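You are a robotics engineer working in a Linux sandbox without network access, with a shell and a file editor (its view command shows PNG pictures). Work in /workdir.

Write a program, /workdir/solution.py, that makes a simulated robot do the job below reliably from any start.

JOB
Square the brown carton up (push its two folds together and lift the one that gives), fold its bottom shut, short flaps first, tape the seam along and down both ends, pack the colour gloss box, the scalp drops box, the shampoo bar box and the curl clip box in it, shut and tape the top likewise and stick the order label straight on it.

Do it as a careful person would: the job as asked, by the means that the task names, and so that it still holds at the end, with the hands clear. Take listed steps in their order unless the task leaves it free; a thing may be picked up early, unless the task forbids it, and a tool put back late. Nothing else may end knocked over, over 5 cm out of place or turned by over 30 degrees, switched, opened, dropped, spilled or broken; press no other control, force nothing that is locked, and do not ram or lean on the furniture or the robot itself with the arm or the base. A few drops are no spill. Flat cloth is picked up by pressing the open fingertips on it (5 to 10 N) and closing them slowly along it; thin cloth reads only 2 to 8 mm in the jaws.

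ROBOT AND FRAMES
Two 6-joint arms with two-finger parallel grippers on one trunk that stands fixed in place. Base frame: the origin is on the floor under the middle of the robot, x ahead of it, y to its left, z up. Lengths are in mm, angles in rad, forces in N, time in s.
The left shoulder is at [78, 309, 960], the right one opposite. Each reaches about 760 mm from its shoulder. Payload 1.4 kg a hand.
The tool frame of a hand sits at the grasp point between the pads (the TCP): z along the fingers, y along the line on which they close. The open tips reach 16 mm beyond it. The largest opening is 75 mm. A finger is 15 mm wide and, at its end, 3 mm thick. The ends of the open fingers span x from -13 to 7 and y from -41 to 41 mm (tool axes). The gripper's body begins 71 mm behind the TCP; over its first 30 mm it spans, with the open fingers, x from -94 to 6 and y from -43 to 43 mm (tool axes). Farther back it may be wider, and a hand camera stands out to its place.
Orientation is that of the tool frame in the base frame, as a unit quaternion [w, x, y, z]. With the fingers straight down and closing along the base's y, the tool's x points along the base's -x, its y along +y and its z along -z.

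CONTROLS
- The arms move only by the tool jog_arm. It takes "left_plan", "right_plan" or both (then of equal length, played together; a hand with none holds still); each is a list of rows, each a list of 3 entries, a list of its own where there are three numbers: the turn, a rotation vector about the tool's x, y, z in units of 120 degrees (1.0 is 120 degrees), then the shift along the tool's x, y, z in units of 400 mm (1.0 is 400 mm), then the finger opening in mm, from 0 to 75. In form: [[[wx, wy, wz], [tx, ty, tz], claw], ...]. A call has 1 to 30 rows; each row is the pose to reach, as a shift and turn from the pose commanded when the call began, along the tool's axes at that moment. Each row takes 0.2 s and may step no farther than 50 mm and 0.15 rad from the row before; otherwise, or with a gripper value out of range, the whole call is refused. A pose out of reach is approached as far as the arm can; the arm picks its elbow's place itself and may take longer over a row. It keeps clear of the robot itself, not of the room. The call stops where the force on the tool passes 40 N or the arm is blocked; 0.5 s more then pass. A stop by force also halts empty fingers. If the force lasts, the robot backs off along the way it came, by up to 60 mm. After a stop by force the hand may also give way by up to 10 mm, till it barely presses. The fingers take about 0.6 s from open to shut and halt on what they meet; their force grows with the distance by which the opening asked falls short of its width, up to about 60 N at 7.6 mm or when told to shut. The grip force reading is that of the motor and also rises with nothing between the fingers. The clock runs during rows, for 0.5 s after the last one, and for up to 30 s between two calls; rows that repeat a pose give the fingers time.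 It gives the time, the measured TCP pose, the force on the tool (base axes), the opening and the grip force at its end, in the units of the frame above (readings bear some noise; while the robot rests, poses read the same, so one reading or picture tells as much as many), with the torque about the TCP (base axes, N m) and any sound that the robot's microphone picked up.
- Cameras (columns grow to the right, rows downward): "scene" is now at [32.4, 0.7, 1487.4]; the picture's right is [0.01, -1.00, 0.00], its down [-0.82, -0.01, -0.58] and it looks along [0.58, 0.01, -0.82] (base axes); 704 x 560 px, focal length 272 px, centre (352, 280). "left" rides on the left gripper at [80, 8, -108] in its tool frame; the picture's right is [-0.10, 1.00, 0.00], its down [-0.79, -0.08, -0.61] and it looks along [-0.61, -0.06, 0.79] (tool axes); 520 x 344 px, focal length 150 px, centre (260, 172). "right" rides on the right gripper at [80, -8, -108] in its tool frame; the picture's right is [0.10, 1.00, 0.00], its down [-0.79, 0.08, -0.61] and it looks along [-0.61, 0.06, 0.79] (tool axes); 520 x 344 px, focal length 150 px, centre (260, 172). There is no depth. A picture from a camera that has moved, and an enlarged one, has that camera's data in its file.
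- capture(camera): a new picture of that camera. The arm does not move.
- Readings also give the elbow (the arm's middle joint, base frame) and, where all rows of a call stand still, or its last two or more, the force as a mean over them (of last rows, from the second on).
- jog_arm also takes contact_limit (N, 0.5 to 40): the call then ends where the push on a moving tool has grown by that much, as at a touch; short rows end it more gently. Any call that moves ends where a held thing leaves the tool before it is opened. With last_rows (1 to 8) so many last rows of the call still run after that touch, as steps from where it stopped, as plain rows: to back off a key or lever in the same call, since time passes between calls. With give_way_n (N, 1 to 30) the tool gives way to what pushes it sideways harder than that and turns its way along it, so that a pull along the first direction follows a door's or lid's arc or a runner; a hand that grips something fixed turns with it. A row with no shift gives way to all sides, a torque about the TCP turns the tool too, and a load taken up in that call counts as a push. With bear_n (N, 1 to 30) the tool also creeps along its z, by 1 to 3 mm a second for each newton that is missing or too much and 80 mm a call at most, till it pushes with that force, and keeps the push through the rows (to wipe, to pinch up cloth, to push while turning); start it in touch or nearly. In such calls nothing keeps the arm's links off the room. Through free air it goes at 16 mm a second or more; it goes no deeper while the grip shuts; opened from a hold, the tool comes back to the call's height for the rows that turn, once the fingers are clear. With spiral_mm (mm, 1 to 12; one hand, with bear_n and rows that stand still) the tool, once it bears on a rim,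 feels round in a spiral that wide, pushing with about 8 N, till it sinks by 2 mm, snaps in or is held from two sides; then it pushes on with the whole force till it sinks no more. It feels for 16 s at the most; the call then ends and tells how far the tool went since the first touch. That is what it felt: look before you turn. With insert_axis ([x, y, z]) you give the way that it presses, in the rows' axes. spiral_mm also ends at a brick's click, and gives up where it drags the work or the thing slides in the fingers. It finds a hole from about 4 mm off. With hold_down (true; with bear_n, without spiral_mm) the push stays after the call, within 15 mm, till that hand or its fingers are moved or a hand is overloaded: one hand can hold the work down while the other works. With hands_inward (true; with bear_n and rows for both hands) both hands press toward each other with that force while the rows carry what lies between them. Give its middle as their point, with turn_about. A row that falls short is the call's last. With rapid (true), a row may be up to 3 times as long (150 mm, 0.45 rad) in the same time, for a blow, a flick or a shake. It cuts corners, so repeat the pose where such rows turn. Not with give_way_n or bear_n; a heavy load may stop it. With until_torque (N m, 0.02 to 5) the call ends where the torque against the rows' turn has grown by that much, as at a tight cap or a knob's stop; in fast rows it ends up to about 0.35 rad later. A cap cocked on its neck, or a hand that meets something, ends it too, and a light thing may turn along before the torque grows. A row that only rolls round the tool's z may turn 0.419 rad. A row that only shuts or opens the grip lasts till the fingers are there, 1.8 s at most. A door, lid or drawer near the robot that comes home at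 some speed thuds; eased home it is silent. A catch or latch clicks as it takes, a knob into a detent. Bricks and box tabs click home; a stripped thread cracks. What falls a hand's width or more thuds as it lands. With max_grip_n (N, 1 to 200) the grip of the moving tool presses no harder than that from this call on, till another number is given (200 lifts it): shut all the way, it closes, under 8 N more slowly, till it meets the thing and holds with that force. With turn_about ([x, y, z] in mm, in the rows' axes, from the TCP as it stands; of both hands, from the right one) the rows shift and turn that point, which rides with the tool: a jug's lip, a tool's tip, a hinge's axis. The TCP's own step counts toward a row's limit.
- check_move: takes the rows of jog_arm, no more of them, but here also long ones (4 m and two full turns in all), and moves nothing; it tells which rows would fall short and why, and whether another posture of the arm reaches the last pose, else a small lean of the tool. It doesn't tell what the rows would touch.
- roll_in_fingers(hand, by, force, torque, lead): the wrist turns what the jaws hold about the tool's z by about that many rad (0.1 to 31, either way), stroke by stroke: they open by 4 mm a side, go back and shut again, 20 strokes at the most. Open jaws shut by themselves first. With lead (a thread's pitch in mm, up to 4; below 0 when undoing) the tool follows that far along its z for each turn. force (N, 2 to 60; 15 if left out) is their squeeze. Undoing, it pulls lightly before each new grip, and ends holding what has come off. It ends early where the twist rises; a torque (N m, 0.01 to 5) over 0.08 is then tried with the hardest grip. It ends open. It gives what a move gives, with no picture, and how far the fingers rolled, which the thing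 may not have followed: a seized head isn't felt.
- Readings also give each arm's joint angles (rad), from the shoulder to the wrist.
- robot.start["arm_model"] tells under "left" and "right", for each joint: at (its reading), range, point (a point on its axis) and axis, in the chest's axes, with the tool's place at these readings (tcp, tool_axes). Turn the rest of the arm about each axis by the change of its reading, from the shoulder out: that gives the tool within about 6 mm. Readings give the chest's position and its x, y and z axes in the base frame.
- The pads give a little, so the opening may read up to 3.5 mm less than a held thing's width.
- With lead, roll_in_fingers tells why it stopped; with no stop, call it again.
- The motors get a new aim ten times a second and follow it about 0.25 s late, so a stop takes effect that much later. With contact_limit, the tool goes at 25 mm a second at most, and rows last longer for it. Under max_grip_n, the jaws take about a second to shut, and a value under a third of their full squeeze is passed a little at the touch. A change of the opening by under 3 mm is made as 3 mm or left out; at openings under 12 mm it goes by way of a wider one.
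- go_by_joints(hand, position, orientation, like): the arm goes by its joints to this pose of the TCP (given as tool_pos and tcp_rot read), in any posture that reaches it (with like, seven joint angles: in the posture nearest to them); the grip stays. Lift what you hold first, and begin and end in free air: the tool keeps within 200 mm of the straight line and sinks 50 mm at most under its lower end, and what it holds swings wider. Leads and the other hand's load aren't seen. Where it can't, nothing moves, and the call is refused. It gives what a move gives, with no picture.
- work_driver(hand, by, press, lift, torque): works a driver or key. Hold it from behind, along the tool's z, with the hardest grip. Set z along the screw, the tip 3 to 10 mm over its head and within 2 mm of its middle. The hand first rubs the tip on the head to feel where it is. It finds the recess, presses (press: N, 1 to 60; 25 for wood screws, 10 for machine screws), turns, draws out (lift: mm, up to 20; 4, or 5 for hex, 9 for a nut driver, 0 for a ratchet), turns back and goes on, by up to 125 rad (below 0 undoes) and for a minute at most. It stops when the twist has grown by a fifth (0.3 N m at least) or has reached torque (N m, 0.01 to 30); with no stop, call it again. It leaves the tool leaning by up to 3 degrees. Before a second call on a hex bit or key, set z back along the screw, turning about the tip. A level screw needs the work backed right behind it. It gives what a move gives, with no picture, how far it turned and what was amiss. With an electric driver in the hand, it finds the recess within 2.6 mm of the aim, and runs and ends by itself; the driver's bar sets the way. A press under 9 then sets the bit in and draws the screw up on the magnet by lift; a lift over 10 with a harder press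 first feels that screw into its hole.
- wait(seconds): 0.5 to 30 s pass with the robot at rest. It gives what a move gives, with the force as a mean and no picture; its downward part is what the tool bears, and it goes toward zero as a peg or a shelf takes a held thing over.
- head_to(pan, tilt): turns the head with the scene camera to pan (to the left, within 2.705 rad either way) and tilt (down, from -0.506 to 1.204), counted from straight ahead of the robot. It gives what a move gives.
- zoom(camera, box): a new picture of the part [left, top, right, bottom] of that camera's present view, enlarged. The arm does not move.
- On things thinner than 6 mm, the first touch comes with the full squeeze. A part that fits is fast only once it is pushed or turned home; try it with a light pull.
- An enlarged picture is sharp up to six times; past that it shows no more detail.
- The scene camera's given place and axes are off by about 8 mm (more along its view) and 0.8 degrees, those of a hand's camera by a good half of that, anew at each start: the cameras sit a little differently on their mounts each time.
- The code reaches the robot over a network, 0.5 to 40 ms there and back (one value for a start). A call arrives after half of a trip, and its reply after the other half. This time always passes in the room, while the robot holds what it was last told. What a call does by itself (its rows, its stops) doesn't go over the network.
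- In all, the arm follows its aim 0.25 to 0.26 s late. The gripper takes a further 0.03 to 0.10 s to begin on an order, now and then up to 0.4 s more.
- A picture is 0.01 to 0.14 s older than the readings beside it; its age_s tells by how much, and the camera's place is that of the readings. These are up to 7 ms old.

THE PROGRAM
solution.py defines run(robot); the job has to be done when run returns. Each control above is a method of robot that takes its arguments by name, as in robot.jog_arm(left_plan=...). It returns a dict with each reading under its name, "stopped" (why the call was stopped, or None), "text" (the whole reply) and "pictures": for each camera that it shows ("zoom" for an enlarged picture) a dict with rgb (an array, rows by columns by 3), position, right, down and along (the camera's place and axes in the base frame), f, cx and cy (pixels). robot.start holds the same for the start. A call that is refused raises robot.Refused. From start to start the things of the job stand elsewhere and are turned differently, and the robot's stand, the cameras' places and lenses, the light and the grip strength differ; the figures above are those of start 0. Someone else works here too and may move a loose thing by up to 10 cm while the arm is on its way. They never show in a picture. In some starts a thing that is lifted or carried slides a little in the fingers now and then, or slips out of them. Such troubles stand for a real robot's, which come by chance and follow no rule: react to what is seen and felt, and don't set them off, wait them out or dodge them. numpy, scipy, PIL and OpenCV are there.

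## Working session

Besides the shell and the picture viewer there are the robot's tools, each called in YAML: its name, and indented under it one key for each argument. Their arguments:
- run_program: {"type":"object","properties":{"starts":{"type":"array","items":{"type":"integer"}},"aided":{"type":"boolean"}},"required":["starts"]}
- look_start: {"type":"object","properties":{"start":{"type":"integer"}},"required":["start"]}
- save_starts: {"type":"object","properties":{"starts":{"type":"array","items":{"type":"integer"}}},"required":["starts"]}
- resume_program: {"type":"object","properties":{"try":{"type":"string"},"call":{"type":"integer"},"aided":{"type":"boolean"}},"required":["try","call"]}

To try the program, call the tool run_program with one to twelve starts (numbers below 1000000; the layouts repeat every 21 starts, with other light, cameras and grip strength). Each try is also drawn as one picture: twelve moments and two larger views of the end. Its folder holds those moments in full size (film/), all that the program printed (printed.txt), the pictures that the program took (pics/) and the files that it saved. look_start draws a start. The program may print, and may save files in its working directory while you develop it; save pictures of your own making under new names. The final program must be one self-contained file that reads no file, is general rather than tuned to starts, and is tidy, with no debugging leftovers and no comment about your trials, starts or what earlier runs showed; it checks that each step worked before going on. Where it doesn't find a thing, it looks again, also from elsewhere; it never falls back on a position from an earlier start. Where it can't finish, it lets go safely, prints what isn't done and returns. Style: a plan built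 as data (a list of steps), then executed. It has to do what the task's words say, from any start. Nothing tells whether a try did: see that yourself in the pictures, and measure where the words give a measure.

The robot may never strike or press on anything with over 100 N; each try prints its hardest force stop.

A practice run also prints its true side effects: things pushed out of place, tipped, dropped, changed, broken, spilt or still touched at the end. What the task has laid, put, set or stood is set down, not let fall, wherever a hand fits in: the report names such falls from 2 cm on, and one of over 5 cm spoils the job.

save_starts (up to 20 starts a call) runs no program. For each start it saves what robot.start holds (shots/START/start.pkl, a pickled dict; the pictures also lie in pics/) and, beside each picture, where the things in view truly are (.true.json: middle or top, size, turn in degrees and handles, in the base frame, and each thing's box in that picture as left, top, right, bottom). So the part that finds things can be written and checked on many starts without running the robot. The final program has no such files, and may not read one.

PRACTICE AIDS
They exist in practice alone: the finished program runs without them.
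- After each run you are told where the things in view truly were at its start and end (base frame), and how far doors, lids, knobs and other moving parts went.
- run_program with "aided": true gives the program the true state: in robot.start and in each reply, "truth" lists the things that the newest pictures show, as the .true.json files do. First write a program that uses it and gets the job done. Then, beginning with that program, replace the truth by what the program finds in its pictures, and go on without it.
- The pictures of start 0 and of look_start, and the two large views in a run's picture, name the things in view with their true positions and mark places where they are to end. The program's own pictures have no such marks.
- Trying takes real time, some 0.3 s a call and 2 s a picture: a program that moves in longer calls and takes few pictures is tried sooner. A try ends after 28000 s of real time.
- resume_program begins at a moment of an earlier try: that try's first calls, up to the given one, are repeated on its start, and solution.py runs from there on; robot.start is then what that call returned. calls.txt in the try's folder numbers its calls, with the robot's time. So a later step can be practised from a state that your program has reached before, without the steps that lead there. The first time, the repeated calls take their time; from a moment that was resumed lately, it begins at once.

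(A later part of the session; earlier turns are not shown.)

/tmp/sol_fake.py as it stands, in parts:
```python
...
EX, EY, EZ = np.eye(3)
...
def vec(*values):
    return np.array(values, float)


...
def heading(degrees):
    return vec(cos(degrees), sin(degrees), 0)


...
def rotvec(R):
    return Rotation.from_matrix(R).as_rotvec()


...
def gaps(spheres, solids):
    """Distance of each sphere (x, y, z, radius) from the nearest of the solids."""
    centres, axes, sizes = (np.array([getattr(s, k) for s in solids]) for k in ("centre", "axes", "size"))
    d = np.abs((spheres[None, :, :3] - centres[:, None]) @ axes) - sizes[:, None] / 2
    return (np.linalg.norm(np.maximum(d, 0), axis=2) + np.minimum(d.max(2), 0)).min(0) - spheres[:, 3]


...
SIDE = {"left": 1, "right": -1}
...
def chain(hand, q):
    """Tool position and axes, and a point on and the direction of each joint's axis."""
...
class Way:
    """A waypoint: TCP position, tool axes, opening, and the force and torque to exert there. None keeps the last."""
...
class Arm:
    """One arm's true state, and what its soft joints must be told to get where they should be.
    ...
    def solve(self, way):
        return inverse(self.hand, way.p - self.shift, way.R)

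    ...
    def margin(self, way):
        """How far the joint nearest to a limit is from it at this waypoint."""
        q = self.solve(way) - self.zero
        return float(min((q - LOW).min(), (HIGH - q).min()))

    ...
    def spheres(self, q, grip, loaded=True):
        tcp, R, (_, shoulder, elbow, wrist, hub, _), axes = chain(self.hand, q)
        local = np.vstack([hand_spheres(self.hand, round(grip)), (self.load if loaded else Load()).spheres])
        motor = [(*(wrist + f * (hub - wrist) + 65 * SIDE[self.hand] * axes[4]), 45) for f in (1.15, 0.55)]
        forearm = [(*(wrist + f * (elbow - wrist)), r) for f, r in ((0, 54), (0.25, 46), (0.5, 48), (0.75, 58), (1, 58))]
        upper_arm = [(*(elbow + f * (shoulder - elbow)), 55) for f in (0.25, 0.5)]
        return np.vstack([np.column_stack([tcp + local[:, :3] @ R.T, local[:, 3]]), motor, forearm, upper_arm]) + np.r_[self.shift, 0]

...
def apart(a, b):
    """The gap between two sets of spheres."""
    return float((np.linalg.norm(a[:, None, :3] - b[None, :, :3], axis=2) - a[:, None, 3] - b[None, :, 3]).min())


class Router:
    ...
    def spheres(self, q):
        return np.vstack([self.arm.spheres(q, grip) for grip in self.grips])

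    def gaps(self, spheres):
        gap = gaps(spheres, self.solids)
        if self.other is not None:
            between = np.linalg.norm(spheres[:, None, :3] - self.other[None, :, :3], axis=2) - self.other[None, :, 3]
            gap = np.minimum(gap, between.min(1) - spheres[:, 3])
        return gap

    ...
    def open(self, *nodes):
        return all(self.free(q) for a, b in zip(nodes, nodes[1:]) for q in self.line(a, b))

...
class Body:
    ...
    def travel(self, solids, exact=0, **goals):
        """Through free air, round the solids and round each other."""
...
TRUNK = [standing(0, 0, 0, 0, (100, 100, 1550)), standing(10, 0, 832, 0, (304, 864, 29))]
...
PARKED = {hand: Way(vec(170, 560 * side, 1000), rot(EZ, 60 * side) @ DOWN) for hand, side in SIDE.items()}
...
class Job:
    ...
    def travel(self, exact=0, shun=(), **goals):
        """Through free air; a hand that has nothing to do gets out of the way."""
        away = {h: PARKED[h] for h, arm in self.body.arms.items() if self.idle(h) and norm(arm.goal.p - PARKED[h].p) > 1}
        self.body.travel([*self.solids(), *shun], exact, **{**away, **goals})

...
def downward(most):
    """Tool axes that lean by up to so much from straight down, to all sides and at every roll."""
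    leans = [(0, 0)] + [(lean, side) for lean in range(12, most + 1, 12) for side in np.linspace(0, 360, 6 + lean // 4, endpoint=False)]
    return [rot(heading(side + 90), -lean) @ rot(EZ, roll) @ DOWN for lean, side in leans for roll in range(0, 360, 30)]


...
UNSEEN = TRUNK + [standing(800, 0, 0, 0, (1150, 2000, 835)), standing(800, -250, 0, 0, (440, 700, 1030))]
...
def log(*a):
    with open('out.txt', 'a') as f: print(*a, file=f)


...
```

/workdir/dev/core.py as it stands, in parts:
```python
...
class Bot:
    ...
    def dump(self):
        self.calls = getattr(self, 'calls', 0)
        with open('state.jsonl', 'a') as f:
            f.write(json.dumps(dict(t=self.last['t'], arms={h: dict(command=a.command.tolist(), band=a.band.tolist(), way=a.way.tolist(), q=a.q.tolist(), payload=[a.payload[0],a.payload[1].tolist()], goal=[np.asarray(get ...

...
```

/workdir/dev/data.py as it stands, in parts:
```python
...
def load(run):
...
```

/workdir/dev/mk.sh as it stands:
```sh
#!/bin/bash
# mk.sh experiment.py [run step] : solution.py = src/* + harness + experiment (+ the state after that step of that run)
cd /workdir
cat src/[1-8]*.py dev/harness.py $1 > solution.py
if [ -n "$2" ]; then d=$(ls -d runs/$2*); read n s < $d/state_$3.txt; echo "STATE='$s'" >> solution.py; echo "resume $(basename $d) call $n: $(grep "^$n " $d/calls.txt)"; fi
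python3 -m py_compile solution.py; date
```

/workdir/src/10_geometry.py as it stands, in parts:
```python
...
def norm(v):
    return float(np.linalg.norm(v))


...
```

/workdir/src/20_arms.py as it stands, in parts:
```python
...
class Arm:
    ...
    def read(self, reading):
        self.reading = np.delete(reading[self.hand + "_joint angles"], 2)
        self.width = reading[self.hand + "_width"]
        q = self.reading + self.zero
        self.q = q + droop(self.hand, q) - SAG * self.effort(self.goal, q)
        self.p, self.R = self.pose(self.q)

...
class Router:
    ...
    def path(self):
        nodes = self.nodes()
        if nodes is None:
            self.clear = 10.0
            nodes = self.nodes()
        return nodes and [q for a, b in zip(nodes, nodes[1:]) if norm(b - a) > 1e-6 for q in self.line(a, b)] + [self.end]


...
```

```bash
cd /workdir
cat > dev/x24.py <<'E'
def probe(job):
    body = job.body; body.travel(UNSEEN, **PARKED)
    rng = np.random.default_rng(int(robot_seed(job))); Rs = downward(72); out = []
    t0 = time.time()
    while len(out) < 450 and time.time() - t0 < 420:
        c = vec(rng.uniform(360, 500), rng.uniform(-220, 60), rng.uniform(860, 980))
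        d = heading(rng.uniform(0, 180) if rng.random() < 0.6 else rng.uniform(70, 110))
        qs = {}
        for h in SIDE:
            arm = body.arms[h]; c2 = c + rng.normal(size=3) * 30
            for _ in range(40):
                R = Rs[rng.integers(len(Rs))]
                ways = [Way(c2 + SIDE[h] * (r * d + max(r - 110, 0) * EY), R) for r in np.linspace(170, 10, 22)]
                if min(arm.margin(w) for w in ways[::3]) > 0.1 and min(gaps(arm.spheres(arm.solve(w), 0), TRUNK).min() for w in ways[::7]) > 30: break
            else: break
            q = [arm.solve(w) for w in ways]
            qs[h] = list(np.linspace(arm.command, q[0], 9)[1:]) + q
        if len(qs) < 2: continue
        grips = dict(left=float(rng.choice([0, 0, 44])), right=float(rng.choice([0, 0, 22])))
        gap = [apart(*[body.arms[h].spheres(qs[h][k], grips[h]) for h in SIDE]) for k in range(30)]
        if min(gap[:9]) < 45 or min(gap) > -15: continue
        plans = {}
        for h in SIDE:
            p0, R0 = chain(h, body.arms[h].command)[:2]
            plans[h + '_plan'] = [[(rotvec(R0.T @ chain(h, q)[1]) / np.radians(120)).tolist(), (R0.T @ (chain(h, q)[0] - p0) / 400).tolist(), grips[h]] for q in qs[h]]
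        try: text = body.robot.check_move(**plans)['text']
        except body.robot.Refused as e: text = 'REFUSED ' + str(e)
        out.append(dict(q={h: np.array(v).tolist() for h, v in qs.items()}, grips=grips, text=text[:900], gap=gap))
    json.dump(out, open('probe.json', 'w'))
    log(len(out), time.time() - t0)
def robot_seed(job): return abs(job.body.robot.start['left_tool_pos'][0] * 10 + job.body.robot.start['right_tool_pos'][1] * 1000)
STEPS=[('probe',probe)]
E
dev/mk.sh dev/x24.py
```

```text
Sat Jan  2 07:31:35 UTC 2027
```

run_program:
  starts: [12,13]
  aided: true

```text
start 12: the program ran to its end; ended at 38 s after 453 calls; force stops 0; side effects: none; picture: runs/088_start12/film.png
truly, at the start (base frame, mm): brown carton middle [440.0, -145.0, 742.0], turned -90.0 degrees; colour gloss box middle [359.0, 245.0, 758.0], turned 14.0 degrees; brown carton inside top [398.0, -145.0, 818.0], turned -90.0 degrees; scalp drops box middle [491.0, 96.0, 758.0], turned 84.0 degrees; shampoo bar box middle [310.0, 81.0, 755.0], turned -53.0 degrees; curl clip box middle [533.0, 201.0, 752.0], turned -28.0 degrees; order label middle [590.0, 80.0, 815.0], turned -90.0 degrees; brown carton left bottom flap middle [358.0, -110.0, 748.0], turned to 0.0 degrees (shut 90.0, open 0.0); brown carton front bottom flap middle [354.0, -145.0, 742.0], turned to 0.0 degrees (shut 90.0, open 0.0); brown carton left wall middle [440.0, -110.0, 748.0], turned to 2.0 degrees (shut 90.0, open 0.0); brown carton back bottom flap middle [354.0, -295.0, 751.0], turned to 0.0 degrees (shut 90.0, open 0.0); brown carton left top flap middle [522.0, -110.0, 748.0], turned to 0.0 degrees (shut 90.0, open 0.0); brown carton front top flap middle [526.0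, -145.0, 742.0], turned to 0.0 degrees (shut 90.0, open 0.0); brown carton back wall middle [440.0, -295.0, 751.0], turned to 178.0 degrees (shut 90.0, open 0.0); brown carton back top flap middle [526.0, -295.0, 751.0], turned to 0.0 degrees (shut 90.0, open 0.0); label feeder middle [616.0, 80.0, 777.0], turned -90.0 degrees
truly, at the end (base frame, mm): brown carton middle [440.0, -145.0, 742.0], turned -90.0 degrees; colour gloss box middle [359.0, 245.0, 758.0], turned 14.0 degrees; brown carton inside top [398.0, -145.0, 818.0], turned -90.0 degrees; scalp drops box middle [491.0, 96.0, 758.0], turned 84.0 degrees; shampoo bar box middle [310.0, 81.0, 755.0], turned -53.0 degrees; curl clip box middle [533.0, 201.0, 752.0], turned -28.0 degrees; order label middle [590.0, 80.0, 815.0], turned -90.0 degrees; red tape gun middle [464.0, -536.0, 769.0], turned 10.0 degrees; brown carton back bottom flap middle [354.0, -295.0, 751.0], turned to 0.0 degrees (shut 90.0, open 0.0)
truly, parts that move: brown carton left bottom flap turns from 90 (shut) to 0 (open) degrees: 0 at the start, 0 to 0 on the way, 0 at the end; brown carton front bottom flap turns from 90 (shut) to 0 (open) degrees: 0 at the start, 0 to 0 on the way, 0 at the end; brown carton left wall turns from 90 (shut) to 0 (open) degrees: 2 at the start, 2 to 2 on the way, 2 at the end; brown carton back bottom flap turns from 90 (shut) to 0 (open) degrees: 0 at the start, 0 to 0 on the way, 0 at the end; brown carton left top flap turns from 90 (shut) to 0 (open) degrees: 0 at the start, 0 to 0 on the way, 0 at the end; brown carton front top flap turns from 90 (shut) to 0 (open) degrees: 0 at the start, 0 to 0 on the way, 0 at the end; brown carton back wall turns from 90 (shut) to 0 (open) degrees: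 178 at the start, 178 to 178 on the way, 178 at the end; brown carton back top flap turns from 90 (shut) to 0 (open) degrees: 0 at the start, 0 to 0 on the way, 0 at the end

start 13: the program ran to its end; ended at 26 s after 453 calls; force stops 0; side effects: none; picture: runs/088_start13/film.png
truly, at the start (base frame, mm): brown carton middle [407.0, -234.0, 742.0], turned -82.0 degrees; colour gloss box middle [367.0, 145.0, 758.0], turned -4.0 degrees; brown carton inside top [366.0, -239.0, 818.0], turned -82.0 degrees; scalp drops box middle [380.0, -33.0, 758.0], turned -180.0 degrees; shampoo bar box middle [517.0, -25.0, 755.0], turned -154.0 degrees; curl clip box middle [515.0, 82.0, 752.0], turned -145.0 degrees; order label middle [606.0, 40.0, 815.0], turned -92.0 degrees; brown carton left bottom flap middle [321.0, -210.0, 748.0], turned to 0.0 degrees (shut 90.0, open 0.0); brown carton front bottom flap middle [322.0, -245.0, 742.0], turned to 0.0 degrees (shut 90.0, open 0.0); brown carton left wall middle [403.0, -199.0, 748.0], turned to 2.0 degrees (shut 90.0, open 0.0); brown carton left top flap middle [485.0, -188.0, 748.0], turned to 0.0 degrees (shut 90.0, open 0.0); brown carton front top flap middle [493.0, -222.0, 742.0], turned to 0.0 degrees (shut 90.0, open 0.0); brown carton back bottom flap middle [342.0, -394.0, 751.0], turned to 0.0 degrees (shut 90.0, open 0.0); brown carton back wall middle [427.0, -382.0, 751.0], turned to 178.0 degrees (shut 90.0, open 0.0); brown carton back top flap middle [513.0, -371.0, 751.0], turned to 0.0 degrees (shut 90.0, open 0.0); label feeder middle [632.0, 39.0, 777.0], turned -92.0 degrees
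truly, at the end (base frame, mm): brown carton middle [407.0, -234.0, 742.0], turned -82.0 degrees; colour gloss box middle [367.0, 145.0, 758.0], turned -4.0 degrees; brown carton inside top [366.0, -239.0, 818.0], turned -82.0 degrees; scalp drops box middle [380.0, -33.0, 758.0], turned -180.0 degrees; shampoo bar box middle [517.0, -25.0, 755.0], turned -154.0 degrees; curl clip box middle [515.0, 82.0, 752.0], turned -145.0 degrees; order label middle [606.0, 40.0, 815.0], turned -92.0 degrees; brown carton back bottom flap middle [342.0, -394.0, 751.0], turned to 0.0 degrees (shut 90.0, open 0.0); red tape gun middle [453.0, -643.0, 769.0], turned -8.0 degrees; brown carton back wall middle [427.0, -382.0, 751.0], turned to 178.0 degrees (shut 90.0, open 0.0); brown carton front bottom flap middle [322.0, -245.0, 742.0], turned to 0.0 degrees (shut 90.0, open 0.0); brown carton left bottom flap middle [321.0, -210.0, 748.0], turned to 0.0 degrees (shut 90.0, open 0.0)
truly, parts that move: brown carton left bottom flap turns from 90 (shut) to 0 (open) degrees: 0 at the start, 0 to 0 on the way, 0 at the end; brown carton front bottom flap turns from 90 (shut) to 0 (open) degrees: 0 at the start, 0 to 0 on the way, 0 at the end; brown carton left wall turns from 90 (shut) to 0 (open) degrees: 2 at the start, 2 to 2 on the way, 2 at the end; brown carton left top flap turns from 90 (shut) to 0 (open) degrees: 0 at the start, 0 to 0 on the way, 0 at the end; brown carton front top flap turns from 90 (shut) to 0 (open) degrees: 0 at the start, 0 to 0 on the way, 0 at the end; brown carton back bottom flap turns from 90 (shut) to 0 (open) degrees: 0 at the start, 0 to 0 on the way, 0 at the end; brown carton back wall turns from 90 (shut) to 0 (open) degrees: 178 at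 the start, 178 to 178 on the way, 178 at the end; brown carton back top flap turns from 90 (shut) to 0 (open) degrees: 0 at the start, 0 to 0 on the way, 0 at the end
```

```bash
cd /workdir; python3 - <<'E'
import json,collections,re
D=json.load(open('runs/088_start12/probe.json'))+json.load(open('runs/088_start13/probe.json'))
print(len(D))
for d in D[:4]: print(d['text'][:700],'\n',[round(g) for g in d['gap']],'\n')
c=collections.Counter(re.sub(r'[\d.]+','#',d['text'])[:130] for d in D)
for k,v in c.most_common(8): print(v,k)
E
```

```text
900
left hand would fall short: row 19, 20 (row 19: the arm would meet the other arm; short by 9.0 mm and 0.0 rad; another posture of the arm reaches the last pose)
right hand would fall short: row 18, 19 (row 18: the arm would meet the other arm; short by 8.0 mm and 0.0 rad; another posture of the arm reaches the last pose) 
 [559, 545, 531, 517, 502, 484, 403, 269, 269, 236, 203, 171, 139, 107, 75, 45, 17, 1, -15, -31, -46, -59, -55, -56, -56, -62, -69, -69, -60, -63] 

every row is in reach 
 [555, 539, 523, 509, 486, 431, 352, 288, 288, 273, 245, 218, 190, 163, 136, 109, 83, 70, 57, 43, 30, 16, 3, -11, -24, -38, -51, -65, -77, -87] 

left hand would fall short: row 8, 9, 10, 11, 12, 13, 14, 15, 16, 17, 18, 19, 20, 21, 22, 23, 24, 25, 26, 27, 28, 29, 30 (row 8: joint 6 at its end (1 is at the shoulder); short by 19.0 mm and 1.728 rad; another posture of the arm reaches the last pose) 
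 [548, 528, 502, 481, 472, 474, 430, 331, 331, 301, 271, 241, 211, 181, 151, 121, 94, 79, 64, 49, 34, 19, 5, -9, -24, -41, -57, -74, -86, -73] 

every row is in reach 
 [565, 556, 543, 527, 469, 320, 213, 133, 133, 123, 114, 100, 87, 76, 65, 56, 47, 44, 43, 39, 33, 25, 11, -2, -13, -19, -15, -14, -22, -28] 

434 every row is in reach
107 left hand would fall short: row #, #, # (row #: the arm would meet the other arm; short by # mm and # rad; another posture of the 
105 left hand would fall short: row #, #, #, #, #, #, #, #, #, #, #, #, #, #, #, #, #, #, #, #, #, #, # (row #: joint # at its end (# 
80 left hand would fall short: row # (row #: the arm would meet the other arm; short by # mm and # rad; another posture of the arm re
76 left hand would fall short: row #, # (row #: the arm would meet the other arm; short by # mm and # rad; another posture of the arm
41 left hand would fall short: row #, #, #, #, #, #, #, #, #, #, #, #, #, #, #, #, #, #, #, #, #, #, #, # (row #: joint # at its end 
16 left hand would fall short: row # (row #: the arm can't take that pose from this posture; short by # mm and # rad; another posture
5 right hand would fall short: row # (row #: the arm would meet the other arm; short by # mm and # rad; another posture of the arm r
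```

```bash
cd /workdir; cat dev/imp.py; cat > /tmp/pr.py <<'E'
import json,re,sys,numpy as np
sys.path.insert(0,'/workdir/dev')
exec(''.join(open(f'/workdir/src/{f}').read() for f in ('10_geometry.py','20_arms.py')))
np.set_printoptions(precision=1,suppress=True,linewidth=200)
D=json.load(open('runs/088_start12/probe.json'))+json.load(open('runs/088_start13/probe.json'))
S=[]
for d in D:
    t=d['text']
    if 'joint' in t or "can't" in t or 'body' in t or 'REF' in t: continue
    rows=[int(r) for r in re.findall(r'\(row (\d+)',t)]
    first=min(rows)-1 if rows else None
    S.append((np.array(d['q']['left']),np.array(d['q']['right']),d['grips'],first,np.array(d['gap'])))
E
cat > /tmp/pr1.py <<'E'
exec(open('/tmp/pr.py').read())
pos=[s[4][s[3]] for s in S if s[3] is not None]; neg=[s[4][:s[3]].min() for s in S]
print(len(S),len(pos),np.percentile(pos,[0,5,25,50,75,95,100]),np.percentile(neg,[0,5,25,50,75,95,100]))
def pts(h,q):
    tcp,R,(_,sh,el,wr,hub,_),ax=chain(h,q); return dict(sh=sh,el=el,mid=(el+wr)/2,wr=wr,hub=hub,g=hub+R[:,2]*60,tcp=tcp)
names=list(pts('left',S[0][0][0]))
for a in names:
    out=[]
    for b in names:
        n=min(min(norm(pts('left',s[0][k])[a]-pts('right',s[1][k])[b]) for k in range(8,s[3] or 30)) for s in S[::3] if (s[3] or 30)>8)
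        out.append(round(n))
    print(a,out)
E
python3 /tmp/pr1.py
```

```text
import sys,types
M=types.ModuleType('s'); sys.modules['s']=M; exec(compile(open('/workdir/solution.py').read(),'solution.py','exec'),M.__dict__)
711 277 [-53.2 -42.5 -29.9 -23.6 -12.8  13.5 215.9] [-100.3  -78.5  -49.7  -25.8  -15.6   14.4  351.1]
sh [566, 407, 329, 278, 260, 293, 348]
el [395, 291, 221, 162, 168, 215, 281]
mid [294, 205, 134, 59, 96, 129, 200]
wr [219, 131, 58, 10, 23, 37, 109]
hub [184, 155, 66, 36, 11, 6, 45]
g [231, 177, 109, 50, 9, 10, 17]
tcp [227, 223, 138, 93, 26, 13, 5]
```

```bash
cd /workdir; cat > /tmp/pr2.py <<'E'
exec(open('/tmp/pr.py').read())
A={h:Arm(h,{h+'_joint angles':np.zeros(7)+0.5,h+'_width':0}) for h in SIDE}
names=['fing']*16+['body']*9+['mot']*2+['cam']*3+['yawm']*2+['fore']*5+['up']*2
import collections
by=collections.defaultdict(list)
for ql,qr,g,first,gap in S:
    if first is None: continue
    a,b=A['left'].spheres(ql[first],g['left']),A['right'].spheres(qr[first],g['right'])
    d=np.linalg.norm(a[:,None,:3]-b[None,:,:3],axis=2)-a[:,None,3]-b[None,:,3]
    i,j=np.unravel_index(d.argmin(),d.shape)
    by[tuple(sorted((names[i],names[j])))].append(round(d.min()))
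for k,v in by.items(): print(k,len(v),sorted(v)[::-1][:12])
neg=collections.defaultdict(list)
for ql,qr,g,first,gap in S:
    if first is not None: continue
    k=np.argmax(gap<-15)
    a,b=A['left'].spheres(ql[k],g['left']),A['right'].spheres(qr[k],g['right'])
    d=np.linalg.norm(a[:,None,:3]-b[None,:,:3],axis=2)-a[:,None,3]-b[None,:,3]
    i,j=np.unravel_index(d.argmin(),d.shape)
    neg[tuple(sorted((names[i],names[j])))].append(round(gap.min()))
print()
for k,v in neg.items(): print(k,len(v),sorted(v)[::len(v)//8+1])
E
python3 /tmp/pr2.py
```

```text
('body', 'yawm') 41 [213, 194, 164, 13, 13, 10, 9, 6, 1, 1, 1, 0]
('yawm', 'yawm') 66 [16, 16, -3, -7, -7, -10, -12, -13, -13, -13, -14, -20]
('fore', 'yawm') 47 [196, 177, 22, 11, 1, -5, -5, -6, -12, -13, -14, -15]
('fing', 'yawm') 7 [14, 14, 11, 7, -2, -10, -18]
('cam', 'mot') 11 [-3, -7, -17, -18, -19, -23, -24, -27, -27, -29, -35]
('body', 'mot') 3 [22, 10, -21]
('cam', 'yawm') 18 [-8, -10, -12, -18, -19, -19, -19, -22, -26, -26, -27, -27]
('body', 'body') 16 [-2, -18, -19, -23, -25, -26, -26, -27, -28, -30, -30, -31]
('body', 'fing') 16 [6, 2, -3, -18, -18, -19, -21, -21, -22, -22, -22, -23]
('mot', 'yawm') 21 [-18, -19, -19, -21, -21, -22, -22, -23, -24, -24, -25, -26]
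('body', 'cam') 7 [-19, -24, -25, -26, -26, -30, -35]
('body', 'fore') 6 [15, 10, 6, -4, -7, -8]
('cam', 'fing') 8 [-8, -10, -12, -17, -19, -19, -20, -23]
('fing', 'fore') 1 [14]
('up', 'yawm') 1 [-28]
('cam', 'fore') 5 [216, 11, -12, -15, -26]
('fore', 'fore') 1 [-43]
('fing', 'mot') 1 [6]
('fing', 'fing') 1 [-12]

('fore', 'yawm') 47 [-98, -88, -84, -78, -74, -66, -60, -40]
('body', 'cam') 38 [-75, -39, -35, -31, -29, -27, -23, -19]
('body', 'fing') 40 [-71, -40, -29, -27, -25, -22, -17]
('body', 'yawm') 46 [-98, -70, -61, -55, -49, -43, -32, -24]
('body', 'body') 38 [-80, -43, -38, -34, -32, -24, -20, -17]
('yawm', 'yawm') 69 [-100, -77, -72, -67, -63, -56, -45, -26]
('fing', 'fing') 27 [-30, -21, -20, -19, -18, -17, -16]
('mot', 'yawm') 24 [-95, -75, -66, -49, -43, -37]
('body', 'mot') 4 [-76, -75, -61, -43]
('cam', 'yawm') 21 [-75, -55, -47, -39, -34, -28, -22]
('cam', 'mot') 10 [-84, -56, -50, -44, -35]
('cam', 'fing') 31 [-76, -48, -38, -31, -28, -25, -19, -18]
('body', 'fore') 5 [-61, -60, -59, -48, -47]
('fing', 'yawm') 12 [-80, -73, -69, -58, -56, -40]
('cam', 'cam') 15 [-29, -29, -26, -22, -22, -20, -18, -15]
('fing', 'fore') 1 [-60]
('fing', 'mot') 4 [-81, -69, -43, -27]
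('fore', 'fore') 1 [-71]
('cam', 'fore') 1 [-56]
```

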